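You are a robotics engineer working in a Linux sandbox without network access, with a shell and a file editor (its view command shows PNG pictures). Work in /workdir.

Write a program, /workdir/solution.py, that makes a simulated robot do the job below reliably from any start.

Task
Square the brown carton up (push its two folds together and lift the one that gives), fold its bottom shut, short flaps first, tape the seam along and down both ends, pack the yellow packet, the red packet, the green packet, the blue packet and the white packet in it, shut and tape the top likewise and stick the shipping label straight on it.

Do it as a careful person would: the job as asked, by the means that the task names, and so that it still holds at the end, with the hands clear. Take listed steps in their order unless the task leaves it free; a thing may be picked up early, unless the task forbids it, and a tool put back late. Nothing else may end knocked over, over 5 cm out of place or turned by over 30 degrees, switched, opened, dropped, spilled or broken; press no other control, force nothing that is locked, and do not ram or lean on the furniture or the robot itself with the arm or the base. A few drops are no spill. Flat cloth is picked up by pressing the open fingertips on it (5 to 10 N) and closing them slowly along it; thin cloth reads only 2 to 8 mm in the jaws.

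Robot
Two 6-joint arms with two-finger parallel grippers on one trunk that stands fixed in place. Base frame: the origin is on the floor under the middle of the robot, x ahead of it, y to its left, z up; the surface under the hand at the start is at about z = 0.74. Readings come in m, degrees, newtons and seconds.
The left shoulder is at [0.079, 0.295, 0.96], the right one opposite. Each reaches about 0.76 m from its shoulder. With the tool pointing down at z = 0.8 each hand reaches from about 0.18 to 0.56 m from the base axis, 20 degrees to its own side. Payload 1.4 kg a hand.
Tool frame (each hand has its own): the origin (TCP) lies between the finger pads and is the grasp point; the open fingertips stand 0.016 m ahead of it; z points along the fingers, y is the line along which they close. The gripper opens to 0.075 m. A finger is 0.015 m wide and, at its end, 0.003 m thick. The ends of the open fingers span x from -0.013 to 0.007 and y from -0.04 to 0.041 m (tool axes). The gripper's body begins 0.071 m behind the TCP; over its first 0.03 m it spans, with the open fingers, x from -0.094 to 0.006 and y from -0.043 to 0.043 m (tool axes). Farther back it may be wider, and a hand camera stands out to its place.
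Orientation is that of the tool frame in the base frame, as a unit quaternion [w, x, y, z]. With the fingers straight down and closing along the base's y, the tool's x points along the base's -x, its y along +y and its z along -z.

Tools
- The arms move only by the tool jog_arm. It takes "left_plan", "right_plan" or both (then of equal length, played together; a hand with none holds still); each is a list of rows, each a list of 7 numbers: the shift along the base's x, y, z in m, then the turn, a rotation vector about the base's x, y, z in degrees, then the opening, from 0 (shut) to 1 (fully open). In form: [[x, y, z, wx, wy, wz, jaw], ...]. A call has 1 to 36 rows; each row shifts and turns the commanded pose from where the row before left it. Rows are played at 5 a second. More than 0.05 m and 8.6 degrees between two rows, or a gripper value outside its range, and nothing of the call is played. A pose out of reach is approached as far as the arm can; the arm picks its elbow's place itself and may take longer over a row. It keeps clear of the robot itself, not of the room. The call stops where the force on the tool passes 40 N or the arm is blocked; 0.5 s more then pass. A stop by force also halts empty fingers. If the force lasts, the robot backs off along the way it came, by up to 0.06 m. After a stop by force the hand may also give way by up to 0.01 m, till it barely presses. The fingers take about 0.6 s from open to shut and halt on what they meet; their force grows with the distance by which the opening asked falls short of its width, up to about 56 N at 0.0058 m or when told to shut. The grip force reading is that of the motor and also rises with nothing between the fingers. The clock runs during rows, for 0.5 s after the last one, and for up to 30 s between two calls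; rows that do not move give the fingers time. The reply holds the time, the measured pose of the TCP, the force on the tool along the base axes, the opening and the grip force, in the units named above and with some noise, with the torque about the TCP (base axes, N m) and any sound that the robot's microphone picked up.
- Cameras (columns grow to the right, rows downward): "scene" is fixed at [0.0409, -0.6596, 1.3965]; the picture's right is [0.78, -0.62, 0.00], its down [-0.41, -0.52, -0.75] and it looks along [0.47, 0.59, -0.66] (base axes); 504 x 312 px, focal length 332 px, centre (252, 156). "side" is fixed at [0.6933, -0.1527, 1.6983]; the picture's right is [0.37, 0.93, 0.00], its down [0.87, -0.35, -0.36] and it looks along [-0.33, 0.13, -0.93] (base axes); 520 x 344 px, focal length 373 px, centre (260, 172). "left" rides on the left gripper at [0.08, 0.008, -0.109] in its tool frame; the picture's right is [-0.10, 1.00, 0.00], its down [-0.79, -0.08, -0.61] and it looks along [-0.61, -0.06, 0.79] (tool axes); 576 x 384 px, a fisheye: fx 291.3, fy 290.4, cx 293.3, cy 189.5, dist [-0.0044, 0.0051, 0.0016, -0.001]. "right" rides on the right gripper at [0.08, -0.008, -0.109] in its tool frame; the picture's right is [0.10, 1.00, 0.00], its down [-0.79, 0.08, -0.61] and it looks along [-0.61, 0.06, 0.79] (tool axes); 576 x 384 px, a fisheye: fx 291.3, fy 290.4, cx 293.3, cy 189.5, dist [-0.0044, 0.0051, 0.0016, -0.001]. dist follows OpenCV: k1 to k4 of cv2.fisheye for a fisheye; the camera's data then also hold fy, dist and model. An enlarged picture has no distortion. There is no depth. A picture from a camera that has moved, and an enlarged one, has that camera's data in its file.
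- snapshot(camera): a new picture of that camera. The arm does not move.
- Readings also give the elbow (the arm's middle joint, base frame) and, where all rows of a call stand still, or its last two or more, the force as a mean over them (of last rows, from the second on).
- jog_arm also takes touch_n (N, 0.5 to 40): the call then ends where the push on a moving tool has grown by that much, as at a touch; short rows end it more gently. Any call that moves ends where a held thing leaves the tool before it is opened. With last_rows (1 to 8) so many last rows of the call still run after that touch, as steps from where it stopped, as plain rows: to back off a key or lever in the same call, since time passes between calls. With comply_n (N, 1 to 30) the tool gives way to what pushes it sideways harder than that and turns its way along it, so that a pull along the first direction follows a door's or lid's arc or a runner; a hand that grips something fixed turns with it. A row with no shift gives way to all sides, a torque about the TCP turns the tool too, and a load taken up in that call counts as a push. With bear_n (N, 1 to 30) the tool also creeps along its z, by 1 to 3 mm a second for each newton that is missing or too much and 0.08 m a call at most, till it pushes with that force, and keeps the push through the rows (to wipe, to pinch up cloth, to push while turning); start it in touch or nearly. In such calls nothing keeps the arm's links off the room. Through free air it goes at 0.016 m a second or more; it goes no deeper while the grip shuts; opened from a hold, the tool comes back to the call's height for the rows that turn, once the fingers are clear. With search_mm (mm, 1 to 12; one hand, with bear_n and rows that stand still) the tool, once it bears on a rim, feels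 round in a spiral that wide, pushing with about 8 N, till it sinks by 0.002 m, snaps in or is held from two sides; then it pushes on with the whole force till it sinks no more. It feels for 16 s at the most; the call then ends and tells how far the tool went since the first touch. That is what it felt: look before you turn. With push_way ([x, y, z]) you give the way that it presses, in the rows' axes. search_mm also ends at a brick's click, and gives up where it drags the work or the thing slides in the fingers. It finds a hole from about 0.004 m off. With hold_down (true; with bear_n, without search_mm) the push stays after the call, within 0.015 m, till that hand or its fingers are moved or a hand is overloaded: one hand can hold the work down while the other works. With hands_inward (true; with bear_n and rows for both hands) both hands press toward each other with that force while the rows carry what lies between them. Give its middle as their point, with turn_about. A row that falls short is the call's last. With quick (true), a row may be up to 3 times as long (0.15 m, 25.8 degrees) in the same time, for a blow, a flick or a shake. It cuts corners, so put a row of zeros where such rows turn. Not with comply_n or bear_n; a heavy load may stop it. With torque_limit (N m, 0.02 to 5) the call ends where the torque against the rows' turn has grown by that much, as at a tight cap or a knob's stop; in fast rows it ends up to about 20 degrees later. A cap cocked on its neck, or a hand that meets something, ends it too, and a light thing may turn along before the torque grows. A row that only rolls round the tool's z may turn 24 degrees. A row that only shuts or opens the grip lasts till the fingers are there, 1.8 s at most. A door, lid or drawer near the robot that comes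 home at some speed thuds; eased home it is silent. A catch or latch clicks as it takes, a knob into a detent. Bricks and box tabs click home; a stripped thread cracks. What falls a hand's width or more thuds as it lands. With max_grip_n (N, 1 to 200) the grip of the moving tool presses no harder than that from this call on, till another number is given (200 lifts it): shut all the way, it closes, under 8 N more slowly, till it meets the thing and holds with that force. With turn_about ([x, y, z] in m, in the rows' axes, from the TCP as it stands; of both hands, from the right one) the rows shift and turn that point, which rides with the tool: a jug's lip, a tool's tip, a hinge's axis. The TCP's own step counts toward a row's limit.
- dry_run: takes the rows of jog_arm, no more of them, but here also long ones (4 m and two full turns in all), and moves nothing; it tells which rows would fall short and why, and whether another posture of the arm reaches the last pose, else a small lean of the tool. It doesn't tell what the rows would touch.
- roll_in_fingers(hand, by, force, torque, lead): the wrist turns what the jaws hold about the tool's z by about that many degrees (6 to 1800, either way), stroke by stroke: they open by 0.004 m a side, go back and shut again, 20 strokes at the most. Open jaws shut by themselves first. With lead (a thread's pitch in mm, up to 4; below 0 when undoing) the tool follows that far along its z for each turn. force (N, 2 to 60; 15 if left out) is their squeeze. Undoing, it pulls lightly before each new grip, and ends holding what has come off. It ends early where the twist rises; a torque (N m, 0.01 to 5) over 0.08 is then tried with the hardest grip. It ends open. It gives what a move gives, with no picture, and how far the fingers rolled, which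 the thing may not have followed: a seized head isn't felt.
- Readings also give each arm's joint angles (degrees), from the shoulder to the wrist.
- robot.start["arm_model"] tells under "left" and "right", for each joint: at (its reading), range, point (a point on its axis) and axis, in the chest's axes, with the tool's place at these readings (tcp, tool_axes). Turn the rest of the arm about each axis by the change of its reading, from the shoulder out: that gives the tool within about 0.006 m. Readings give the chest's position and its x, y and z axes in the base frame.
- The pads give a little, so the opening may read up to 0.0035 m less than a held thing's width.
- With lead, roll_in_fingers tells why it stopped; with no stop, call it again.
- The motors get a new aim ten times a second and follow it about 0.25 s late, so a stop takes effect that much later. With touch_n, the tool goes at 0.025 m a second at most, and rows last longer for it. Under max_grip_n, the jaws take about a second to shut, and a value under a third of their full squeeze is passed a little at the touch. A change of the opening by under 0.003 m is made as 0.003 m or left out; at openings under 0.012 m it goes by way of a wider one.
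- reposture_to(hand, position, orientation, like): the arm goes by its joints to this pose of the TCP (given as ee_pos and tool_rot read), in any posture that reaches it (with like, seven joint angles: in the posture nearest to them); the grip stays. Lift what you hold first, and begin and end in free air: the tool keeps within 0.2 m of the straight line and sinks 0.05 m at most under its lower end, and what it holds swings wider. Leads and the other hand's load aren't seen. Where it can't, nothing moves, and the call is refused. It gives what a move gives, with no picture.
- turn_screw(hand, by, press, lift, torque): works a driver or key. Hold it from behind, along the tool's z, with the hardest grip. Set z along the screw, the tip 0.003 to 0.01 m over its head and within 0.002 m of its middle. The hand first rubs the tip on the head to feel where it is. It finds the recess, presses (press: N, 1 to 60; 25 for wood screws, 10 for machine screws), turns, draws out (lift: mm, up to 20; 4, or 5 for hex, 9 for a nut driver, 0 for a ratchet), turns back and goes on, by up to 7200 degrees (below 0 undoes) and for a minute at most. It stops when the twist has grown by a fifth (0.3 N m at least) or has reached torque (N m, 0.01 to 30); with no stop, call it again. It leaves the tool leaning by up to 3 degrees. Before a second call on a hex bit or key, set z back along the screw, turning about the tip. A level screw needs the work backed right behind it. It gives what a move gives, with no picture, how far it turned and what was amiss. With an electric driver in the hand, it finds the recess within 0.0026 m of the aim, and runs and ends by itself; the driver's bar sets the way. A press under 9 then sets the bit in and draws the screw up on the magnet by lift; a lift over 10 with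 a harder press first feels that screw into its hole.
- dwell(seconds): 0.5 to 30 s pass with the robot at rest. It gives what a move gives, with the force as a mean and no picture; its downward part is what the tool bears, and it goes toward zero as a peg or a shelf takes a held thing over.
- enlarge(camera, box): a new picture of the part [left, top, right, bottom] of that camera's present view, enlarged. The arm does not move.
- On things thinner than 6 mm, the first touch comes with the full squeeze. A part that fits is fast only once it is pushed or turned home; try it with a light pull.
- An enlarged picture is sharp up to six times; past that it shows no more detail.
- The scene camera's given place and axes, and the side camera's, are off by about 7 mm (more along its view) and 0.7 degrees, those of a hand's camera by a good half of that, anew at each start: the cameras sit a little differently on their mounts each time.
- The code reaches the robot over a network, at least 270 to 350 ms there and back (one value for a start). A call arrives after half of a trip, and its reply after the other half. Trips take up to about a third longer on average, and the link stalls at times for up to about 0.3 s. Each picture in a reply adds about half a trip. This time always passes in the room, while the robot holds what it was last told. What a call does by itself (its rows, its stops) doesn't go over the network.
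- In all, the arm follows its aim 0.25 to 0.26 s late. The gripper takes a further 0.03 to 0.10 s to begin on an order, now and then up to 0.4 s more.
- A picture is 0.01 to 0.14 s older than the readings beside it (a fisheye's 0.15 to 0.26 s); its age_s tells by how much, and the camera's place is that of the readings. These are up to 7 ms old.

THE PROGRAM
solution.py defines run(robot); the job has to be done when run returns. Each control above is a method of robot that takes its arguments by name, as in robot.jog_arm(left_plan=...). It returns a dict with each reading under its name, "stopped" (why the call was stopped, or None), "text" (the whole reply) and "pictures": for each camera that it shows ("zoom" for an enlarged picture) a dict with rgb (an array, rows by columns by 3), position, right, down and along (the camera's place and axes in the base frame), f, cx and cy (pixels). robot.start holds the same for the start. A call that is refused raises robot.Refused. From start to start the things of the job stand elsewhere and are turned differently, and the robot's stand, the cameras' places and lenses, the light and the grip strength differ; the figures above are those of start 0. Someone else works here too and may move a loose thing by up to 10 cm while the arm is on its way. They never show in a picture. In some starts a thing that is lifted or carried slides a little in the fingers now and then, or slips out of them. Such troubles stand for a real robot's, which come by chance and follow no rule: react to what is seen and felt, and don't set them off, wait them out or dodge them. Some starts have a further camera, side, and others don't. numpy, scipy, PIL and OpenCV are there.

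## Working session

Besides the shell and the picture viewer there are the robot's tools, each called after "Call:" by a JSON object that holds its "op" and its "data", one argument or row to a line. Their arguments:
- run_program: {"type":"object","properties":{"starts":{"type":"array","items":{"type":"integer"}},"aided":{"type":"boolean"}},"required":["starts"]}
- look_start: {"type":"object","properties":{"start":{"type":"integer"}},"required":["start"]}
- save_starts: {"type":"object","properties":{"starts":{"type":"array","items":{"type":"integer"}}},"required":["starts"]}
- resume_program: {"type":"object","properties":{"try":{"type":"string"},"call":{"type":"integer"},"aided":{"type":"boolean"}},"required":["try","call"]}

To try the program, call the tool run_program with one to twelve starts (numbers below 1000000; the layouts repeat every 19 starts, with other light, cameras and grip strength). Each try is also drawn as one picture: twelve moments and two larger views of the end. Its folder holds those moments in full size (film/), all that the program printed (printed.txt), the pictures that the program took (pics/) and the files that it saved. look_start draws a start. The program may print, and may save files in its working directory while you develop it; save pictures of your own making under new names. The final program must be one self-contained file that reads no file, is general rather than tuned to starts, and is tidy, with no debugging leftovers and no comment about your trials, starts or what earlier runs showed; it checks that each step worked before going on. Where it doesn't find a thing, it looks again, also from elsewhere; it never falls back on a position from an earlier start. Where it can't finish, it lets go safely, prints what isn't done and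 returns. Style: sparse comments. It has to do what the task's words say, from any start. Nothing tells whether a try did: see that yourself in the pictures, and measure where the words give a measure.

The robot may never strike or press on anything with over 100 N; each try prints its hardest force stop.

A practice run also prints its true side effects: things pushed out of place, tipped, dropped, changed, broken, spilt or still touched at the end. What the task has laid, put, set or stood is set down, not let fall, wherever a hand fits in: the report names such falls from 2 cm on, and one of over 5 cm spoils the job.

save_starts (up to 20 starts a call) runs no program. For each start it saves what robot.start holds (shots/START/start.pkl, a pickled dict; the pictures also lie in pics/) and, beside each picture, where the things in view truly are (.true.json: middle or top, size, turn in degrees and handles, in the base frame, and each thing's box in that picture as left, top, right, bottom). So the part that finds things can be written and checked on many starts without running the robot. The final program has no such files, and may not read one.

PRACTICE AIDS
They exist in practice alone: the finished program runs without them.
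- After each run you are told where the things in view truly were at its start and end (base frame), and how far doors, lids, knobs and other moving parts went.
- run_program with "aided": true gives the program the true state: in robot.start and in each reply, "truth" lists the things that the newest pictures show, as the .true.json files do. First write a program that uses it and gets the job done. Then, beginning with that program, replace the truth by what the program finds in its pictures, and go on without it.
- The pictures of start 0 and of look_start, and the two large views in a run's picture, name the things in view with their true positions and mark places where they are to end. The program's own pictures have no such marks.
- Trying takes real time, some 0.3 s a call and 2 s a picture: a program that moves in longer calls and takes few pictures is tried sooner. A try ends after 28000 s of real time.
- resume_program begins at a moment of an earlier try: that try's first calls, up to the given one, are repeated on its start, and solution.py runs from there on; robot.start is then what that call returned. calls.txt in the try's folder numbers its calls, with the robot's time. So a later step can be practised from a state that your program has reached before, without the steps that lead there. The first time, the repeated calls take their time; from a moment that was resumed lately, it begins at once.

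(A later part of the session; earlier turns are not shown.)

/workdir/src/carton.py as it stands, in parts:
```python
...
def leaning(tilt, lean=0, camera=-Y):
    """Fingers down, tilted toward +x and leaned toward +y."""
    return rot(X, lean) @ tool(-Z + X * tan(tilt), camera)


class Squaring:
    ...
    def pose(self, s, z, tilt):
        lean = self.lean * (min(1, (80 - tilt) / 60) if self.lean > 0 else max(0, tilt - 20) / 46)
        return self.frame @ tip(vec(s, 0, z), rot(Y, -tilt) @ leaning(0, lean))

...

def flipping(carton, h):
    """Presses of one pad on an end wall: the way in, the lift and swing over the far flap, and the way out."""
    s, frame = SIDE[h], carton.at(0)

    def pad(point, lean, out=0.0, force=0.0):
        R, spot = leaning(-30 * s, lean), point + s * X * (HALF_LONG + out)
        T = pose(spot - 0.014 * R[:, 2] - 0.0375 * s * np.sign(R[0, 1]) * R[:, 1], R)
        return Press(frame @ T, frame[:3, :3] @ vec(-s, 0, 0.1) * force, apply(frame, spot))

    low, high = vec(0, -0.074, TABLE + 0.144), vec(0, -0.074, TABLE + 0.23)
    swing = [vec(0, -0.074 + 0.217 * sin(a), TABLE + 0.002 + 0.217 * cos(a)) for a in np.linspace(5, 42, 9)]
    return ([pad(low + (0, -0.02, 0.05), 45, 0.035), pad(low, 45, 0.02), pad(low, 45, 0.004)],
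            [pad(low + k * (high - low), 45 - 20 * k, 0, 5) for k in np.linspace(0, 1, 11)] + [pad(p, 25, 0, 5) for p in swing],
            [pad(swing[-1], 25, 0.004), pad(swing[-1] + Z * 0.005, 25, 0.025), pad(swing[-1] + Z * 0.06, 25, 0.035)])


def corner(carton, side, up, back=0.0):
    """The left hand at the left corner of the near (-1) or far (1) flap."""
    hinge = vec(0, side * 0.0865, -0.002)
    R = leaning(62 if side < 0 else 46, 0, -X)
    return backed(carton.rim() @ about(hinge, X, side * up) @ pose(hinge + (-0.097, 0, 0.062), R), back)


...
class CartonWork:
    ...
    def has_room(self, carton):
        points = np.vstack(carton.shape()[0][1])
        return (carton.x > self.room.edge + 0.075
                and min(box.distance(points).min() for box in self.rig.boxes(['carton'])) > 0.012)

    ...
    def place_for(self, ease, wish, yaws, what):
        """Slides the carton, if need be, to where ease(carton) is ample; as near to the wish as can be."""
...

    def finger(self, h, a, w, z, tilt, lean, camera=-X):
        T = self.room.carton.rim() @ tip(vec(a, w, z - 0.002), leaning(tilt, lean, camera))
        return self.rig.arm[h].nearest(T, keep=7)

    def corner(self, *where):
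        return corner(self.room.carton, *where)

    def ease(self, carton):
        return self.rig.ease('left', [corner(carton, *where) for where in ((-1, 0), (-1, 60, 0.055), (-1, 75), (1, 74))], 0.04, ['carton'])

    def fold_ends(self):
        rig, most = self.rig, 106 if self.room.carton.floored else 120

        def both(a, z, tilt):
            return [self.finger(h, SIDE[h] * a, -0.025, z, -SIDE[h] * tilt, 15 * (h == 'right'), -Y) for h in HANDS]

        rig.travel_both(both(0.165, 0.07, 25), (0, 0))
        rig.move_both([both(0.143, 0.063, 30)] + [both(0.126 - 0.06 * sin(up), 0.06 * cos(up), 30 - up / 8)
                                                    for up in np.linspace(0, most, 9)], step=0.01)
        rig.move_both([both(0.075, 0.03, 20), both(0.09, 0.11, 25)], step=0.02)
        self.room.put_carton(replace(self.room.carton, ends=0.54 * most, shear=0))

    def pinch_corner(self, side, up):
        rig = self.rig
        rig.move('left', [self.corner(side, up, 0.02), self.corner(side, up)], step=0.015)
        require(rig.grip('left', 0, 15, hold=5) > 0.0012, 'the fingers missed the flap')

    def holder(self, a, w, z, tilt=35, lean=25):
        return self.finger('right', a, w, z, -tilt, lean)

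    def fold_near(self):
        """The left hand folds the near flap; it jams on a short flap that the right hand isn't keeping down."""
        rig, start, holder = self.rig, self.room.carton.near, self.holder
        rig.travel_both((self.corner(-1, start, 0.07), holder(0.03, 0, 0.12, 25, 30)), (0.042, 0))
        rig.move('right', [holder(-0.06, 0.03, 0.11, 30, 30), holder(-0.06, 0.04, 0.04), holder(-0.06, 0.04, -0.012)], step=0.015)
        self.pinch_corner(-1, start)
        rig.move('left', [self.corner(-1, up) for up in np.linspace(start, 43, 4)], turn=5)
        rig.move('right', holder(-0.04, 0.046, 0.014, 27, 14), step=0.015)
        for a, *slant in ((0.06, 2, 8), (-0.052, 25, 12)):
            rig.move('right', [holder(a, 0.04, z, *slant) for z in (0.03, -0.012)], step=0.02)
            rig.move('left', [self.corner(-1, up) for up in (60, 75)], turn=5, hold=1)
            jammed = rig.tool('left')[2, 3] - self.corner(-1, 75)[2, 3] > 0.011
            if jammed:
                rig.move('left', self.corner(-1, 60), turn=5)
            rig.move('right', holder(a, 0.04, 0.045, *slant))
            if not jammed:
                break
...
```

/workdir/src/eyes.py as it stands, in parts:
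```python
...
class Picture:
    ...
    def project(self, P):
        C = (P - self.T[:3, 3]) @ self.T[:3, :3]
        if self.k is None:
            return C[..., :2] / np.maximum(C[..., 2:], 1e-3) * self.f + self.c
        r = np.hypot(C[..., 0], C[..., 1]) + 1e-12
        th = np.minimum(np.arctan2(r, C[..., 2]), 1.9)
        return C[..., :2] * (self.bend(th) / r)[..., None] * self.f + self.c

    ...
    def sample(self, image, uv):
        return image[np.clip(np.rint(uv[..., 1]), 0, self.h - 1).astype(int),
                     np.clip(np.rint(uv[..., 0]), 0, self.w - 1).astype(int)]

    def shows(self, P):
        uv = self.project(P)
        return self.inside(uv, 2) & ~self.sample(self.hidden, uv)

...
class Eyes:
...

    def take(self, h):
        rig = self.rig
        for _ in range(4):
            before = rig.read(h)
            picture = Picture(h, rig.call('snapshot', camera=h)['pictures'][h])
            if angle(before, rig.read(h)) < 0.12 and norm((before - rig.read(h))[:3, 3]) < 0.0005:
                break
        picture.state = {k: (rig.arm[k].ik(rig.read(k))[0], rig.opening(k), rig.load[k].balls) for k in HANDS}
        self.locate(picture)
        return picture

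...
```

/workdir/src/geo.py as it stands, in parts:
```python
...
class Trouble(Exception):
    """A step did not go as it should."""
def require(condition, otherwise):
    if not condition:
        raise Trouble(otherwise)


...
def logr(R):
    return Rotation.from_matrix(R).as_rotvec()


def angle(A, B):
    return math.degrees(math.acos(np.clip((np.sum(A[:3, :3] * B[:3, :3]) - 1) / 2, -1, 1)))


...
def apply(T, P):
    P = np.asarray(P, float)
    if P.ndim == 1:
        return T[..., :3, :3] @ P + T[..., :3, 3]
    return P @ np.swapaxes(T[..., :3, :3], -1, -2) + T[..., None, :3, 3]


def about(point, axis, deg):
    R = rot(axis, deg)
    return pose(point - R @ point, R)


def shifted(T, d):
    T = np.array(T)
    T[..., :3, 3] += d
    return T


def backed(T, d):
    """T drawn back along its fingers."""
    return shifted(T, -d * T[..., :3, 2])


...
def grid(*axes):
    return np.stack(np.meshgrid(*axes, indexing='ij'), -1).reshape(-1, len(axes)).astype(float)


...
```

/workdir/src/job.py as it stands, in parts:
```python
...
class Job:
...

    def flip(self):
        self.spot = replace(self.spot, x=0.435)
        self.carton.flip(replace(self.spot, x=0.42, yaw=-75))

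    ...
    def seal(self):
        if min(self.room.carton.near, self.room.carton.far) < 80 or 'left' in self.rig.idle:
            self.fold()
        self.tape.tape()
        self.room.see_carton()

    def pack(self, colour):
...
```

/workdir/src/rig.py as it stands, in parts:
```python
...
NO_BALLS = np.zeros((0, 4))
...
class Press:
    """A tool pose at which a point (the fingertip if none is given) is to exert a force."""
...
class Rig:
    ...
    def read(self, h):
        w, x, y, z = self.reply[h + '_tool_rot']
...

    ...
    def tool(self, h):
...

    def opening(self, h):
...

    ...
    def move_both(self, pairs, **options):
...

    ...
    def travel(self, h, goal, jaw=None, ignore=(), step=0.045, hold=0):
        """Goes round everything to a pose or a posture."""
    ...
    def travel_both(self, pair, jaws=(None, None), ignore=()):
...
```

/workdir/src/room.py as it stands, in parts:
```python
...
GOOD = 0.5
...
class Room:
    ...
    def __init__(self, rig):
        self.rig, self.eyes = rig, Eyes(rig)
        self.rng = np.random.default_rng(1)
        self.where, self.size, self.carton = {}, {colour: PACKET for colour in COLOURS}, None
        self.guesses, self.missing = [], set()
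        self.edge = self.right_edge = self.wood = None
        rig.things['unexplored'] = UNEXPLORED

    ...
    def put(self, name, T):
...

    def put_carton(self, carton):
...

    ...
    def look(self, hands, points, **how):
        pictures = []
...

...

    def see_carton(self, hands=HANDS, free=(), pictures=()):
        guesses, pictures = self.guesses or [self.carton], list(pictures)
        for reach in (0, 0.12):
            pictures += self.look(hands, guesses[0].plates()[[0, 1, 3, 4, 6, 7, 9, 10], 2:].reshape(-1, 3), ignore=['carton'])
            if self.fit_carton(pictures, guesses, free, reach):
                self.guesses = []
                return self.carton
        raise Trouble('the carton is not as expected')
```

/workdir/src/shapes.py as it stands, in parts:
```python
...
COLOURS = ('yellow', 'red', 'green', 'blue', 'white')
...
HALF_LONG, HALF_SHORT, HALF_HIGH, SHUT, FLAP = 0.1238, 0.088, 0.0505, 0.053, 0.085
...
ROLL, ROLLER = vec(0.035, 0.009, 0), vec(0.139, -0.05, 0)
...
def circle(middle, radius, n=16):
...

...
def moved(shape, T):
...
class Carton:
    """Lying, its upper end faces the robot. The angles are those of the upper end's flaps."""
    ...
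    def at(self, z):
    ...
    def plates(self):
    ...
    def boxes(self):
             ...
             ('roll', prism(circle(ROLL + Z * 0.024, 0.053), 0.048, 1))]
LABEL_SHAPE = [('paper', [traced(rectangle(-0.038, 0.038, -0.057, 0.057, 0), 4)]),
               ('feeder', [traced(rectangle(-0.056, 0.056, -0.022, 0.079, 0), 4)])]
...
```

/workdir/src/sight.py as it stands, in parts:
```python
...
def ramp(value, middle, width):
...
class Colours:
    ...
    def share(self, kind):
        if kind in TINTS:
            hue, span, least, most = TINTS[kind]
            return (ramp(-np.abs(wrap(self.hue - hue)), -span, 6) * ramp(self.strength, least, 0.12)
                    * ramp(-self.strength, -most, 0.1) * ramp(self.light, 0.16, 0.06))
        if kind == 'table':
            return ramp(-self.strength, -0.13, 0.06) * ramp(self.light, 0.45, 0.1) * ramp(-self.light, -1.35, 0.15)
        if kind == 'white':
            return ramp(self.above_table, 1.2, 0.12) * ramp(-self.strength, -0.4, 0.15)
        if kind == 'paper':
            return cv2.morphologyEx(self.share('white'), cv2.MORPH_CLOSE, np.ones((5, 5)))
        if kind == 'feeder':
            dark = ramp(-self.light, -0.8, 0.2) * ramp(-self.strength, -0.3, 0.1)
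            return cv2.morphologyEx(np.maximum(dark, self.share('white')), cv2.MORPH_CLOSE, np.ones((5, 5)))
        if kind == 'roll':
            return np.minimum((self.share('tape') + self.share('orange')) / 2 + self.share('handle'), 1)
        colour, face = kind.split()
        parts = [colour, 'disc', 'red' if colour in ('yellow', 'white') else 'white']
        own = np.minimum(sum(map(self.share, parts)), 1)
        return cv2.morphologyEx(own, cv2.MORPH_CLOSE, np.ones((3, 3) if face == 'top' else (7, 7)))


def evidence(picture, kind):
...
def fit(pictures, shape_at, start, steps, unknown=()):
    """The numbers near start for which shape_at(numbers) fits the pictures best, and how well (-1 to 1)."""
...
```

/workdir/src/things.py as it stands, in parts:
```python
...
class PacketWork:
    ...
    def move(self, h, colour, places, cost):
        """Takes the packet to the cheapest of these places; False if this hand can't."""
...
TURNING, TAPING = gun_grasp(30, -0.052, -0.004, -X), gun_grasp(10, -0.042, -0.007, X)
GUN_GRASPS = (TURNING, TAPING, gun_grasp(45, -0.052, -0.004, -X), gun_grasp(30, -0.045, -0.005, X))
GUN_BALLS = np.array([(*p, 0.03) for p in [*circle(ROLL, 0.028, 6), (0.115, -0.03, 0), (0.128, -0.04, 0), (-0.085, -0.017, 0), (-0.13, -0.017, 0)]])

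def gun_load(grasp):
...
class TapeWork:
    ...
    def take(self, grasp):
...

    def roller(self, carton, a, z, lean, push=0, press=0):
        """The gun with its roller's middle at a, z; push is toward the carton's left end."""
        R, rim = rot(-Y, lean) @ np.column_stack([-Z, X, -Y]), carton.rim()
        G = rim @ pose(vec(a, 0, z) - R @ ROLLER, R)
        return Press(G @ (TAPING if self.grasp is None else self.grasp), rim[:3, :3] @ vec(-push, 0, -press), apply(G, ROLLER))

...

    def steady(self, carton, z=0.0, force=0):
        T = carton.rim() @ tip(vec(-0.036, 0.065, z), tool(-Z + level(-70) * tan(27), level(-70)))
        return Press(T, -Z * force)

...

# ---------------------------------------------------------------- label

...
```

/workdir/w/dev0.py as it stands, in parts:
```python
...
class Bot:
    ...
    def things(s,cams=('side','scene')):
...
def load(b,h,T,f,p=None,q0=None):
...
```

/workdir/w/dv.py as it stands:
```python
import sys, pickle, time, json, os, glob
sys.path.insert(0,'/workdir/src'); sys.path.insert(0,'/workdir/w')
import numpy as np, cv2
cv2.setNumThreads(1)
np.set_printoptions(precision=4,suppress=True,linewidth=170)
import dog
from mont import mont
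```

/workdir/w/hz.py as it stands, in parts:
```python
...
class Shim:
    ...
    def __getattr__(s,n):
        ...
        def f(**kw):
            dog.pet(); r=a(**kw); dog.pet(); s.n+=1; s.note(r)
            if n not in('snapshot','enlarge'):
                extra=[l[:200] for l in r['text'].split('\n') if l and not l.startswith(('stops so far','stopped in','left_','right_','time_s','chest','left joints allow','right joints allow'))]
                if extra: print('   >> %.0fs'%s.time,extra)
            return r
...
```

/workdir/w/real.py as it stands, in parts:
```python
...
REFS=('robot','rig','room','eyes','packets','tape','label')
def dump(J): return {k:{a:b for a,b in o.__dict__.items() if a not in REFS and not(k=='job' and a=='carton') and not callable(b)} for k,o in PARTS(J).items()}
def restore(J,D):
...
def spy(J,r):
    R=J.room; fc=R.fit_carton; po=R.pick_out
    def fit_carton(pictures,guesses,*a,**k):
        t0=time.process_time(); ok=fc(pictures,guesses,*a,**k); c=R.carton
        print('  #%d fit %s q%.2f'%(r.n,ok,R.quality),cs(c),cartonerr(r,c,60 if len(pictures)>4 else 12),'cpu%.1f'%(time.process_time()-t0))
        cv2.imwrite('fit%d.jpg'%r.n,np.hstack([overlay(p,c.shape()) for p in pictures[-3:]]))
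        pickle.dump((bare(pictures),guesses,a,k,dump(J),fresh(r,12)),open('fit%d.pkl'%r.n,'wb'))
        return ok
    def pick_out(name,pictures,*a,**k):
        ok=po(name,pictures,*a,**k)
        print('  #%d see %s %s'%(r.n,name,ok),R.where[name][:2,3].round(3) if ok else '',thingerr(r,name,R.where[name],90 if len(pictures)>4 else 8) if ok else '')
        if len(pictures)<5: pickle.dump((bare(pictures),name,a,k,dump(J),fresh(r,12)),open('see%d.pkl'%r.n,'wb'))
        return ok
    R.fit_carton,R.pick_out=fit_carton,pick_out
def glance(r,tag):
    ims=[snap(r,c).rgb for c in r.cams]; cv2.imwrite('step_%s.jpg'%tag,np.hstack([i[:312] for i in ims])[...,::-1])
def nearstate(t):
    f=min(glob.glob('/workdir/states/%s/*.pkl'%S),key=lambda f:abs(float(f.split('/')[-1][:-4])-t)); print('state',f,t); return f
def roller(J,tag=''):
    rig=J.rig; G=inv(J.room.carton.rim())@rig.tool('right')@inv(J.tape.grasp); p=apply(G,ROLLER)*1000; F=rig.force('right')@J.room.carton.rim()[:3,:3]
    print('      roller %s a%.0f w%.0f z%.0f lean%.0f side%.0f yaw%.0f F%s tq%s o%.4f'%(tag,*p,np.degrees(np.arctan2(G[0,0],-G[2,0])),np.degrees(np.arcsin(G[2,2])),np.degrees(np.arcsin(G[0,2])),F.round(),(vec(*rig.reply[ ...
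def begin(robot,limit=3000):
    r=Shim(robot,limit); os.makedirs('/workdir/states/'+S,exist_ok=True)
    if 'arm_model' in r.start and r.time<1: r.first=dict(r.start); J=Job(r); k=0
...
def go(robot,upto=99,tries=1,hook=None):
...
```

View /tmp/m.png

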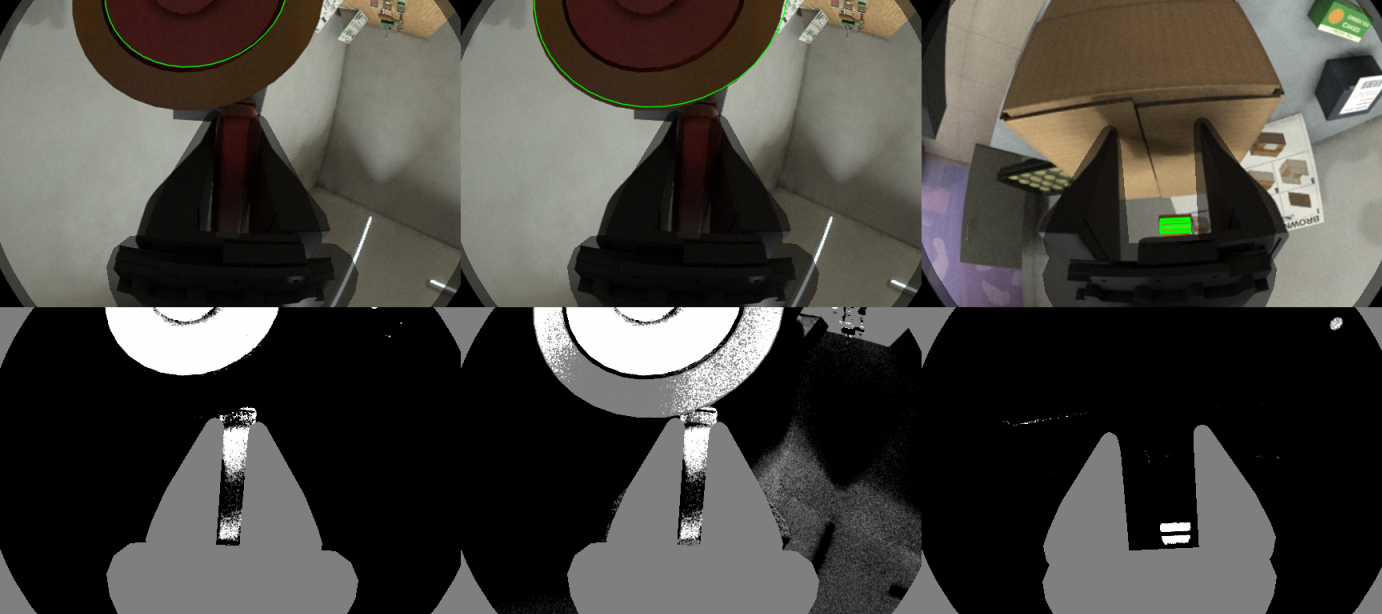

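```bash
cd /workdir; python3 - <<'E'
import re
def sub(f,a,b):
    s=open(f).read(); assert s.count(a)==1,(f,a,s.count(a)); open(f,'w').write(s.replace(a,b))
def between(f,a,b,new):
    s=open(f).read(); i=s.index(a); j=s.index(b,i) if b else len(s); open(f,'w').write(s[:i]+new+s[j:])
sub('src/eyes.py',"    def take(self, h):\n","    def take(self, h, hide_loads=True):\n")
sub('src/eyes.py',"rig.opening(k), rig.load[k].balls) for k in HANDS}","rig.opening(k), rig.load[k].balls if hide_loads else NO_BALLS)\n                         for k in HANDS}")
sub('src/shapes.py',"LABEL_SHAPE =","HUB_SHAPE = [('handle', [circle(ROLL + Z * 0.027, 0.037, 40)])]\nLABEL_SHAPE =")
sub('src/sight.py',"        if kind == 'white':","        if kind == 'lit':\n            return ramp(self.light, 0.68, 0.1)\n        if kind == 'white':")
sub('src/room.py',"self.guesses, self.missing = [], set()","self.guesses, self.views, self.missing = [], [], set()")
between('src/room.py',"    def see_carton(",None,'''    def see_carton(self, hands=HANDS, free=(), pictures=()):
        guesses, self.views, reach = self.guesses or [self.carton], list(pictures), 0
        for _ in range(3):
            self.views += self.look(hands, guesses[0].plates()[[0, 1, 3, 4, 6, 7, 9, 10], 2:].reshape(-1, 3), ignore=['carton'])
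            if not self.fit_carton(self.views, guesses, free, reach):
                reach += 0.12
            elif min(math.hypot(c.x - self.carton.x, c.y - self.carton.y) for c in guesses) > 0.05:
                guesses, reach = [self.carton] + guesses, 0
            else:
                if any(c.floored and not c.standing for c in guesses):
                    self.tell_way_up()
                self.guesses = []
                return self.carton
        raise Trouble('the carton is not as expected')

    def on_top(self, kind, z, across):
        """How much of a band along the carton's top shows this kind of surface in the last views."""
        points = apply(self.carton.at(z), grid(np.linspace(-0.11, 0.11, 23), np.linspace(-across, across, 5), [0]))
        votes = np.array([p.shows(points) * p.sample(evidence(p, kind), p.project(points)) for p in self.views]).sum(0)
        return (votes > 0).sum() / max((votes != 0).sum(), 1)

    def tell_way_up(self):
        """With one end shut the outline is much the same every way up, but the top is taped, plain or open."""
        seen = self.carton
        if self.on_top('tape', TABLE + 0.189, 0.01) > 0.4:
            carton = Carton(seen.x, seen.y, seen.yaw, standing=True, near=90, far=90, ends=90)
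        else:
            carton = Carton(seen.x, seen.y, seen.yaw, standing=self.on_top('lit', TABLE + 0.18, 0.05) < 0.55, floored=True)
        if carton != seen and not self.fit_carton(self.views, [carton]):
            self.put_carton(carton)
''')
between('src/carton.py',"def flipping(","def corner(",'''def flipping(carton, h):
    """Presses of one pad on an end wall: the way in, and the lift and swing over the far flap."""
    s, frame = SIDE[h], carton.at(0)

    def pad(point, lean, out=0.0, force=0.0):
        R, spot = leaning(-30 * s, lean), point + s * X * (HALF_LONG + out)
        T = pose(spot - 0.014 * R[:, 2] - 0.0375 * s * np.sign(R[0, 1]) * R[:, 1], R)
        return Press(frame @ T, frame[:3, :3] @ vec(-s, 0, 0.1) * force, apply(frame, spot))

    y = -0.069 - 0.004 * s
    low, high = vec(0, y, TABLE + 0.144), vec(0, y, TABLE + 0.226)
    swing = [vec(0, y + 0.212 * sin(a), TABLE + 0.002 + 0.212 * cos(a)) for a in np.linspace(5, 43, 9)]
    return ([pad(low + (0, -0.02, 0.05), 45, 0.035), pad(low, 45, 0.02), pad(low, 45, 0.004)],
            [pad(low + k * (high - low), 45 - 20 * k, 0, 5.5) for k in np.linspace(0, 1, 11)] + [pad(p, 25, 0, 5.5) for p in swing])


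''')
between('src/carton.py',"    def flip(self","    def finger(",'''    def swing_over(self, carton):
        """Lifts the carton by its near corners, so that it swings round, and lays it down; True if it stayed in the hands."""
        rig, along = self.rig, carton.at(0)[:3, 0]
        way_in, swing = (list(zip(*part)) for part in zip(*(flipping(carton, h) for h in HANDS)))
        rig.travel_both([press.T for press in way_in[0]], (STROKE, STROKE))
        rig.move_both(way_in[1:], step=0.012)
        for first, last in ((0, 1), (1, 7), (7, 11), (11, 15), (15, 20)):
            rig.move_both(swing[first:last], step=0.012 if first else 0.006, turn=4, hold=1)
            held = sum(SIDE[h] * (rig.read(h) - rig.sent[h])[:3, 3] @ along for h in HANDS) > 0.016
            if not held:
                break
        rig.move_both([[shifted(press.T, SIDE[h] * along * out + Z * up) for h, press in zip(HANDS, swing[last - 1])]
                       for out, up in ((0.004, 0), (0.025, 0.005), (0.035, 0.06 * (last > 15)))], step=0.012)
        return held

    def flip(self, wish):
        """Lays the carton over, away from the robot, so that its open end faces the robot."""
        rig, room = self.rig, self.room

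        def laid(carton, beyond=0.08):
            x, y, _ = apply(carton.at(0), Y * beyond)
            return Carton(x, y, carton.yaw, floored=True)

        def ease(carton):
            if abs(carton.yaw + 78) > 16 or not self.has_room(laid(carton)):
                return -1
            return min(rig.ease(h, sum(flipping(carton, h), [])[::2], STROKE, ['carton']) for h in HANDS)

        for _ in range(4):
            if room.carton.floored:
                return
            carton = self.place_for(ease, wish, (-70, -75, -80), 'turn it over')
            room.guesses = [laid(carton, beyond) for beyond in (0, -0.09, -0.045, 0.04, 0.08)] + [carton]
            if self.swing_over(carton):
                room.guesses = [laid(carton)]
            rig.things['carton'] = [box for guess in room.guesses for box in guess.boxes()]
            room.see_carton()
        raise Trouble('the carton does not turn over')

''')
between('src/things.py',"    def roller(self","    def steady(",'''    def sight(self):
        """Allows for how the gun has slid in the fingers."""
        gun, pivot = self.rig.tool('right') @ inv(self.grasp), self.grasp[:3, 3]

        def slid(v):
            return about(pivot, Y, v[0]) @ pose(X * v[1])

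        v, quality = fit([self.room.eyes.take('right', False)], lambda v: moved(HUB_SHAPE, gun @ slid(v)), (0, 0), (3, 0.006))
        require(quality > GOOD, 'the tape gun is not in the fingers as it should be')
        self.grasp = inv(slid(v)) @ self.grasp
        require(angle(self.grasp, TAPING) < 12, 'the tape gun has slid in the fingers')

    def roller(self, carton, a, z, lean, push=0, press=0, aside=0):
        """The gun with its roller's middle at a, z; push is toward the carton's left end."""
        R, rim = rot(-Y, lean) @ np.column_stack([-Z, X, -Y]), carton.rim()
        G = rim @ pose(vec(a, aside - 0.001 * push, z) - R @ ROLLER, R)
        return Press(G @ (TAPING if self.grasp is None else self.grasp), rim[:3, :3] @ vec(-push, 0, -press), apply(G, ROLLER))

''')
sub('src/things.py',"GUN_BALLS = ",'''STROKES = {  # the roller along the seam and above the rim, the gun's lean, the forces on the end wall and on the top
    'ready': [(0.18, 0.03, -3)],
    'right end': [(0.165, -0.052, -3), (0.14, -0.052, -3), *[(0.136, z, -3, 6.5) for z in (-0.052, -0.052, -0.01, -0.01)],
                  (0.137, -0.01, -3), (0.139, 0.016, -3)],
    'right half': [(0.118, 0.018, -2), (0.116, 0.013, 0, 0, 7), (0.116, 0.013, 0, 0, 7), (-0.01, 0.013, 0, 1, 7)],
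    'left half': [*[(-0.01 - 0.1 * s, 0.013, 48 * s, 1, 7) for s in np.linspace(0, 1, 13)], (-0.125, 0.012, 48, 1, 3), (-0.142, 0.008, 48)],
    'left end': [(-0.146, -0.008, 48), (-0.146, -0.008, 48), *[(-0.136, z, 48, -5.5) for z in (-0.01, -0.01, -0.052, -0.052)]],
    'cut': [(-0.136, -0.052, lean, -5) for lean in (42, 36, 30, 24, 24)] + [(-0.15, -0.05, 30), (-0.17, -0.04, 30)],
    'away': [(-0.17, 0.04, 30), (-0.05, 0.06, 15), (0.1, 0.06, 0)]}
GUN_BALLS = ''')
between('src/things.py',"    def ease(self, carton):","# ---------------------------------------------------------------- label",'''    def ease(self, carton):
        path = [self.roller(carton, *row) for row in sum(STROKES.values(), [])[::2]]
        return min(self.rig.ease('right', path, 0.022, ['carton', 'gun', *COLOURS], gun_load(TAPING).balls),
                   self.rig.ease('left', [self.steady(carton)], 0, ['carton']))

    def stroke(self, name, aside=0, step=0.008):
        """Plays a stroke and gives what was heard."""
        self.rig.heard.clear()
        self.rig.move('right', [self.roller(self.room.carton, *row, aside=aside) for row in STROKES[name]], step=step, turn=4)
        return ' '.join(self.rig.heard)

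    def tape(self):
        """Up the right end, along the seam and down the left end. The tape is heard to rip off the roll as it is laid."""
        rig, room, carton = self.rig, self.room, self.room.carton
        self.take(TAPING)
        rig.travel('right', self.roller(carton, *STROKES['ready'][0]).T, hold=1)
        for aside in (0, -0.009, 0.009):
            self.sight()
            if self.stroke('right end', aside).count('rip') > 1:
                break
            self.stroke('ready')
        else:
            raise Trouble('the tape does not take on the right end')
        require('rip' in self.stroke('right half', aside), 'the tape does not take on the seam')
        rig.move('left', backed(rig.tool('left'), 0.04))
        rig.travel('left', self.steady(carton, 0.035).T, 0)
        rig.move('left', [self.steady(carton), self.steady(carton, 0, 10)], step=0.012, turn=3)
        self.sight()
        self.stroke('left half', aside)
        tail, cut = self.stroke('left end', aside), self.stroke('cut', aside)
        self.stroke('away', step=0.02)
        rig.move('left', [self.steady(carton), backed(self.steady(carton).T, 0.05)], step=0.02)
        self.put(self.rest)
        require('rip' in tail and 'snap' in cut, 'the tape does not take on the left end')
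        room.see_carton()
        require(room.on_top('tape', carton.rim()[2, 3], 0.004) > 0.9, 'the tape does not cover the seam')


''')
sub('src/job.py',"        self.tape.tape()\n        self.room.see_carton()\n","        self.tape.tape()\n")
s=open('w/real.py').read()
s=s.replace("    R.fit_carton,R.pick_out=fit_carton,pick_out","""    R.fit_carton,R.pick_out=fit_carton,pick_out
    ot=R.on_top
    def on_top(*a): v=ot(*a); print('   on_top',a[0],'%.2f'%v); return v
    R.on_top=on_top; R.__dict__.setdefault('views',[])
    tp=J.tape; sg=tp.sight; sk=tp.stroke
    def sight():
        try: sg()
        finally: d=tp.grasp@inv(TAPING); print('   sight droop %.1f'%np.degrees(-logr(d[:3,:3])[1]),'shift',(1000*(tp.grasp-TAPING)[:3,3]).round(1))
    def stroke(name,*a,**k): v=sk(name,*a,**k); roller(J,name+' ['+v+']'); return v
    tp.sight,tp.stroke=sight,stroke""")
s=s.replace("if a not in REFS and","if a not in REFS and a!='views' and")
open('w/real.py','w').write(s)
s=open('w/hz.py').read()
s=s.replace("l.startswith(('stops so far'","l.startswith(('heard: rip','stops so far'")
open('w/hz.py','w').write(s)
E
sed -n 49,59p src/eyes.py; grep -n "strokes\|flipping" w/*.py | head; cat > solution.py <<'E'
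import sys; sys.path.insert(0,'/workdir/w')
import real
def run(robot): real.go(robot,17,tries=1)
E
cp solution.py w/stub.py; cd w; timeout 500 python3 sim.py 0 5 2>&1 | tail -12 | cut -c1-200
```

```text
    def inside(self, uv, border=0):
        return ((uv >= border) & (uv <= (self.w - 1 - border, self.h - 1 - border))).all(-1)

    def sample(self, image, uv):
        return image[np.clip(np.rint(uv[..., 1]), 0, self.h - 1).astype(int),
                     np.clip(np.rint(uv[..., 0]), 0, self.w - 1).astype(int)]

    def shows(self, P):
        uv = self.project(P)
        return self.inside(uv, 2) & ~self.sample(self.hidden, uv)

    try: step(*a); ts.append(round(f.t)); LOG.append('|')
         ~~~~^^^^
  File "/workdir/src/job.py", line 73, in seal
    self.tape.tape()
    ~~~~~~~~~~~~~~^^
  File "/workdir/src/things.py", line 316, in tape
    self.sight()
    ~~~~~~~~~~^^
  File "/workdir/src/things.py", line 284, in sight
    v, quality = fit([self.room.eyes.take('right', False)], lambda v: moved(HUB_SHAPE, gun @ slid(v)), (0, 0), (3, 0.006))
                      ~~~~~~~~~~~~~~~~~~~^^^^^^^^^^^^^^^^
TypeError: setup.<locals>.<lambda>() takes 1 positional argument but 2 were given
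```

```bash
cd /workdir; cat w/sim.py | cut -c1-240; sed -i "s/l.startswith(('heard: rip','stops so far'/l.startswith(('stops so far'/; s/if l and not l.startswith/if l and l.replace('rip','').strip(', ')!='heard:' and not l.startswith/" w/hz.py
```

```text
"""kinematic rehearsal of the whole job: beliefs are truth"""
from ld import *
import job, room, carton, things, geo, rig as rigm
from job import *
def gunof(n):
    T=truth2(n)
    if 'red tape gun' in T: t=T['red tape gun']; return placed(*t['centre'],t['yaw'])
    c=T['brown carton']; p=apply(placed(*c['centre'],c['yaw']),vec(.29,0,0)); return placed(p[0]-.02,p[1]-.085,.769,4)
EDGE={4:.312,18:.316,3:.264,5:.264,10:.264}
def setup(n):
    f=Fake(n); J=Job(f); R=J.room; T=truth2(n); r=J.rig
    R.edge=EDGE.get(n,.16); R.put('gun',gunof(n)); R.right_edge=R.where['gun'][1,3]-.12; R.wood=T['shipping label']['centre'][1]+.13
    for c in COLOURS: t=T[c+' packet']; R.put(c,placed(*t['centre'],t['yaw']))
    t=T['shipping label']; R.put('label',placed(*t['centre'],t['yaw']))
    t=T['brown carton']; p=apply(placed(*t['centre'],t['yaw']),X*.0855); R.put_carton(Carton(p[0],p[1],t['yaw'],shear=87))
    r.things['leaflet']=[Box(placed(max(R.edge+.44,T['white packet']['centre'][0]+.08),-.17,TABLE,0)@pose((0.1,0,0.15),rot(Y,12)),(0.12,0.44,0.33))]; del r.things['unexplored']
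    R.again=R.pick_out=lambda *a:True; R.fit_carton=lambda p,g,*a:R.put_carton(g[0]) or True; R.eyes.take=lambda h:type('P',(),dict(T=r.tool(h)@R.eyes.mount[h]))
    r.grip0=r.grip
    def grip(h,jaw,force=None,hold=3):
        if jaw==0 and force: jaw={8:.05,200:.022}.get(force,.003)
        r.grip0(h,jaw,force,hold); return jaw
    r.grip=grip
    return f,J
def wrapfits():
    f0=carton.first_that_fits
    def f1(options,ease,enough,what):
        o=f0(options,ease,enough,what); e=ease(o)
        if e<enough: LOG.append('%s %.0f'%(what[:12],e))
        return o
    carton.first_that_fits=things.first_that_fits=f1
LOG=[]
_req=carton.require
def _r(ok,msg):
    if not any(w in msg for w in ('not flat under','does not go down')): _req(ok,msg)
carton.require=things.require=_r
if __name__=='__main__':
  import traceback; wrapfits()
  for n in map(int,sys.argv[1:]):
    f,J=setup(n); LOG.clear(); t0=time.process_time(); ts=[]
    for o,name in((J.packets,'pick'),(J.carton,'slide')):
        def w(*a,g=getattr(o,name),name=name): LOG.append(a[0][0]+a[1][0].upper() if name=='pick' else 'slide(%.2f %.2f %.0f)'%(a[0].x,a[0].y,a[0].yaw)); return g(*a)
        setattr(o,name,w)
    for k,(what,step,*a) in enumerate(J.steps()[1:]):
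        try: step(*a); ts.append(round(f.t)); LOG.append('|')
        except Trouble as e: print(n,'FAIL',what,':',e,[l.name+':%d'%l.lineno for l in traceback.extract_tb(e.__traceback__)[1:]]); break
    print(n,' '.join(LOG),'t',ts[-1:], 'cpu %.0f'%(time.process_time()-t0),flush=True)
```

Call:
{"op": "resume_program", "data": {
  "try": "081_start5",
  "call": 181,
  "aided": true
}}

```text
start 5: the program ran to its end; ended at 986 s after 200 calls; force stops 0; side effects: ct carton left top is still touched; ct carton back top is still touched; picture: runs/089_start5/film.png
truly, at the start (base frame, m): brown carton middle [0.415, -0.193, 0.742], turned -93.0 degrees; yellow packet middle [0.315, 0.009, 0.757], turned 111.0 degrees; brown carton inside top [0.371, -0.191, 0.828], turned -93.0 degrees; red packet middle [0.354, 0.14, 0.757], turned 165.0 degrees; green packet middle [0.471, 0.009, 0.757], turned 63.0 degrees; blue packet middle [0.453, 0.129, 0.757], turned -85.0 degrees; white packet middle [0.639, -0.169, 0.757], turned -111.0 degrees; shipping label middle [0.706, 0.071, 0.815], turned -119.0 degrees; brown carton left bottom flap middle [0.327, -0.153, 0.749], turned to 0.0 degrees (shut 90.0, open 0.0); brown carton front bottom flap middle [0.321, -0.188, 0.742], turned to 0.0 degrees (shut 90.0, open 0.0); brown carton left wall middle [0.417, -0.158, 0.749], turned to 2.0 degrees (shut 90.0, open 0.0); brown carton back bottom flap middle [0.312, -0.357, 0.752], turned to 0.0 degrees (shut 90.0, open 0.0); brown carton left top flap middle [0.507, -0.163, 0.749], turned to 0.0 degrees (shut 90.0, open 0.0); brown carton back wall middle [0.405, -0.363, 0.752], turned to 178.0 degrees (shut 90.0, open 0.0); brown carton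 front top flap middle [0.509, -0.199, 0.742], turned to 0.0 degrees (shut 90.0, open 0.0); brown carton back top flap middle [0.499, -0.368, 0.752], turned to 0.0 degrees (shut 90.0, open 0.0)
truly, at the end (base frame, m): brown carton middle [0.561, -0.146, 0.792], turned -72.0 degrees; yellow packet middle [0.542, -0.227, 0.764], turned 114.0 degrees; red packet middle [0.471, -0.241, 0.764], turned 119.0 degrees; green packet middle [0.501, -0.139, 0.763], turned -64.0 degrees; blue packet middle [0.425, -0.148, 0.764], turned 120.0 degrees; white packet middle [0.466, -0.179, 0.798], turned -60.0 degrees; shipping label middle [0.706, 0.071, 0.815], turned -119.0 degrees; brown carton left top flap middle [0.451, -0.086, 0.872], turned to 39.9 degrees (shut 90.0, open 0.0); brown carton back top flap middle [0.401, -0.205, 0.886], turned to 3.7 degrees (shut 90.0, open 0.0); brown carton front top flap middle [0.562, -0.146, 0.886], turned to -1.3 degrees (shut 90.0, open 0.0); brown carton left wall middle [0.442, -0.06, 0.792], turned to 87.7 degrees (shut 90.0, open 0.0); brown carton back wall middle [0.399, -0.206, 0.792], turned to 92.3 degrees (shut 90.0, open 0.0); brown carton right top flap middle [0.503, -0.251, 0.84], turned to 88.8 degrees (shut 90.0, open 0.0); brown carton left bottom flap middle [0.457, -0.101, 0.745], turned to 89.7 degrees (shut 90.0, open 0.0); brown carton front bottom flap middle [0.52, -0.159, 0.742], turned to 90.0 degrees (shut 90.0, open 0.0); brown carton back bottom flap middle [0.44, -0.193, 0.742], turned to 90.0 degrees (shut 90.0, open 0.0)
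truly, parts that move: brown carton left bottom flap turns from 90 (shut) to 0 (open) degrees: 0 at the start, 0 to 112 on the way, 89.7 at the end; brown carton front bottom flap turns from 90 (shut) to 0 (open) degrees: 0 at the start, 0 to 90.3 on the way, 90 at the end; brown carton left wall turns from 90 (shut) to 0 (open) degrees: 2 at the start, 2 to 135 on the way, 87.7 at the end; brown carton back bottom flap turns from 90 (shut) to 0 (open) degrees: 0 at the start, -8.2 to 90.3 on the way, 90 at the end; brown carton left top flap turns from 90 (shut) to 0 (open) degrees: 0 at the start, 0 to 94.2 on the way, 39.9 at the end; brown carton back wall turns from 90 (shut) to 0 (open) degrees: 178 at the start, 45 to 178 on the way, 92.3 at the end; brown carton front top flap turns from 90 (shut) to 0 (open) degrees: 0 at the start, -8.1 to 5.1 on the way, -1.3 at the end; brown carton back top flap turns from 90 (shut) to 0 (open) degrees: 0 at the start, -2.9 to 5.9 on the way, 3.7 at the end
```

```bash
cd $(/workdir/last); pwd; cut -c1-200 log.txt
```

```text
/workdir/runs/089_start5
state /workdir/states/5/470.1.pkl 470.1
  #183 see gun True [ 0.509 -0.599] err[1 1 0] dyaw0.8
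   sight droop 6.2 shift [3.1 0.  0. ]
      roller right end [rip, rip] a143 w4 z22 lean-2 side-1 yaw1 F[-10.  -3.  -9.] tq[ 0.09 -0.01  0.06] o0.0218
      roller right half [rip, rip, rip, rip] a-6 w1 z13 lean1 side-1 yaw1 F[4. 2. 6.] tq[-0.02  0.21  0.07] o0.0218
   sight droop 4.9 shift [2.3 0.  0. ]
      roller left half [rip, rip, rip, rip, rip] a-140 w-2 z5 lean49 side1 yaw1 F[ 3. -5. -7.] tq[-0.07  0.19  0.06] o0.0218
      roller left end [rip, rip] a-121 w-3 z-50 lean49 side0 yaw-3 F[-4. -1.  0.] tq[-0.07  0.84 -0.08] o0.0218
   >> 539s ['heard: snap']
      roller cut [snap] a-168 w1 z-39 lean30 side-0 yaw1 F[ 4. -4. -8.] tq[0.12 0.22 0.11] o0.0218
      roller away [] a106 w1 z65 lean1 side-0 yaw-1 F[ -7.  -2. -10.] tq[ 0.01  0.01 -0.08] o0.0218
  #212 fit True q0.82 (0.439 -0.186 -34 sh0 S e90 n90 f90) err[ 1  0 -1] dyaw0.6 tilt90 bB=90 bW=92 fB=90 lB=90 lW=88 rB=90 rW=88 cpu0.1
   on_top tape 1.00
   now (0.439 -0.186 -34 sh0 S e90 n90 f90) err[ 1  0 -1] dyaw0.6 tilt90 bB=90 bW=92 fB=90 lB=90 lW=88 rB=90 rW=88
== step 7 turning it over call 215 t571
  #225 fit True q0.87 (0.420 -0.171 -74 sh0 S e90 n90 f90) err[ 1 -1 -1] dyaw-1.2 tilt90 bB=90 bW=92 fB=90 lB=90 lW=88 rB=90 rW=88 cpu0.1
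  #238 fit True q0.66 (0.482 -0.145 -74 sh0 LF e0 n0 f0) err[0 3 0] dyaw1.1 tilt180 bB=90 fB=90 lB=90 lW=88 rB=90 rW=88 cpu0.1
   on_top tape 0.00
   on_top lit 1.00
   now (0.482 -0.145 -74 sh0 LF e0 n0 f0) err[0 4 0] dyaw1.1 tilt180 bB=90 bW=92 fB=90 lB=90 lW=88 rB=90 rW=88
== step 8 standing it on its bottom call 241 t633
  #252 fit True q0.79 (0.446 -0.177 -39 sh0 SF e0 n0 f0) err[ 5 -1  1] dyaw1.9 tilt90 bW=92 fB=90 lB=90 lW=88 rB=90 rW=88 cpu0.1
   on_top tape 0.00
   on_top lit 0.00
   now (0.446 -0.177 -39 sh0 SF e0 n0 f0) err[ 5 -1  1] dyaw1.9 tilt90 bW=92 fB=90 lB=90 lW=88 rB=90 rW=88
== step 9 packing the yellow packet call 255 t669
  #258 see yellow True [0.326 0.05 ] err[-3 -1  0] dyaw0.3
   now (0.446 -0.177 -39 sh0 SF e0 n0 f0) err[6 0 1] dyaw1.9 tilt90 bB=90 bW=92 fB=90 lB=90 rB=90 rW=88
== step 10 packing the red packet call 269 t702
  #271 see red True [0.353 0.138] err[-1 -2  0] dyaw0.7
   now (0.446 -0.177 -39 sh0 SF e0 n0 f0) err[ 5 -1  1] dyaw1.9 tilt90 bB=90 bW=92 fB=90 lB=90 lW=88 rB=90 rW=88
== step 11 packing the green packet call 282 t729
  #285 see green True [0.556 0.078] err[2 1 0] dyaw-0.8
  #295 see green True [0.356 0.08 ] err[1 0 0] dyaw-0.2
   >> 786s ['the right forearm leant on something, up to 17 N']
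   >> 788s ['the right forearm leant on something, up to 22 N']
   >> 791s ['the right forearm leant on something, up to 16 N']
   now (0.446 -0.177 -39 sh0 SF e0 n0 f0) err[ -4 -32   1] dyaw13.9 tilt90 bB=90 bW=92 fB=90 lB=90 lW=88 rB=90 rW=88
== step 12 packing the blue packet call 306 t793
  #309 see blue True [0.455 0.13 ] err[2 1 0] dyaw0.0
  #319 see blue True [0.454 0.1  ] err[ 1 -1  0] dyaw0.2
   >> 844s ['the right forearm leant on something, up to 12 N']
   >> 846s ['the right forearm leant on something, up to 17 N']
   >> 848s ['the right forearm leant on something, up to 4 N']
   now (0.446 -0.177 -39 sh0 SF e0 n0 f0) err[  1 -14   1] dyaw11.9 tilt90 bB=90 bW=92 fB=90 lB=90 lW=88 rB=90 rT=-4 rW=88
== step 13 packing the white packet call 330 t854
  #333 see white True [0.348 0.224] err[1 0 0] dyaw1.2
  #343 see white True [0.326 0.151] err[ 0 -1  0] dyaw0.3
   now (0.446 -0.177 -39 sh0 SF e0 n0 f0) err[  1 -14   1] dyaw11.9 tilt90 bB=90 bW=92 fB=90 lB=90 lW=88 rB=90 rT=-4 rW=88
== step 14 folding the top call 354 t908
  #362 fit True q0.80 (0.457 -0.170 -49 sh0 SF e59 n0 f0) err[ 2 -2  1] dyaw0.1 tilt90 bB=90 bW=92 lB=90 lT=48 lW=88 rB=90 rT=52 rW=88 cpu0.1
!! TROUBLE folding the top : the near flap jams ['fold:68', 'fold_flaps:375', 'fold_near:335'] call 377
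   t984 l p[ 0.376 -0.124  0.91 ] e[ 6. -4. 35.] er8.9 F[2.6 1.7 6.3] o0.0235 g11 q[ 41  38 123 -65  58  55]
   t984 r p[ 0.462 -0.117  0.895] e[ 7. -6. -9.] er2.4 F[ 2.8 -0.5 -5.5] o0.0000 g42 q[10 47 67 68 64 55]
   now (0.457 -0.170 -49 sh0 SF e59 n0 f0) err[-23   6   1] dyaw23.1 tilt90 bB=90 bT=4 bW=92 fB=90 lB=90 lT=40 lW=88 rB=90 rT=89 rW=88
STOPPED at step 14
```

```bash
cd $(/workdir/last); python3 /workdir/w/mont.py /tmp/m.png 2 900 step_10.jpg step_11.jpg step_13.jpg step_trouble377.jpg; cat > /tmp/c.py <<'E'
import cv2,numpy as np
ims=[cv2.imread(f)[:312,:520][30:250,60:400] for f in('step_10.jpg','step_11.jpg','step_13.jpg','step_trouble377.jpg')]
cv2.imwrite('/tmp/m.png',cv2.resize(np.hstack(ims),None,fx=1.4,fy=1.4,interpolation=cv2.INTER_CUBIC))
E
python3 /tmp/c.py; sed -n 297,304p calls.txt | cut -c1-200
```

```text
297 772.3 s jog_arm
298 773.8 s jog_arm
299 781.5 s jog_arm
300 784.5 s jog_arm
301 786.4 s jog_arm
302 788.0 s jog_arm
303 790.8 s jog_arm
304 791.2 s snapshot
```

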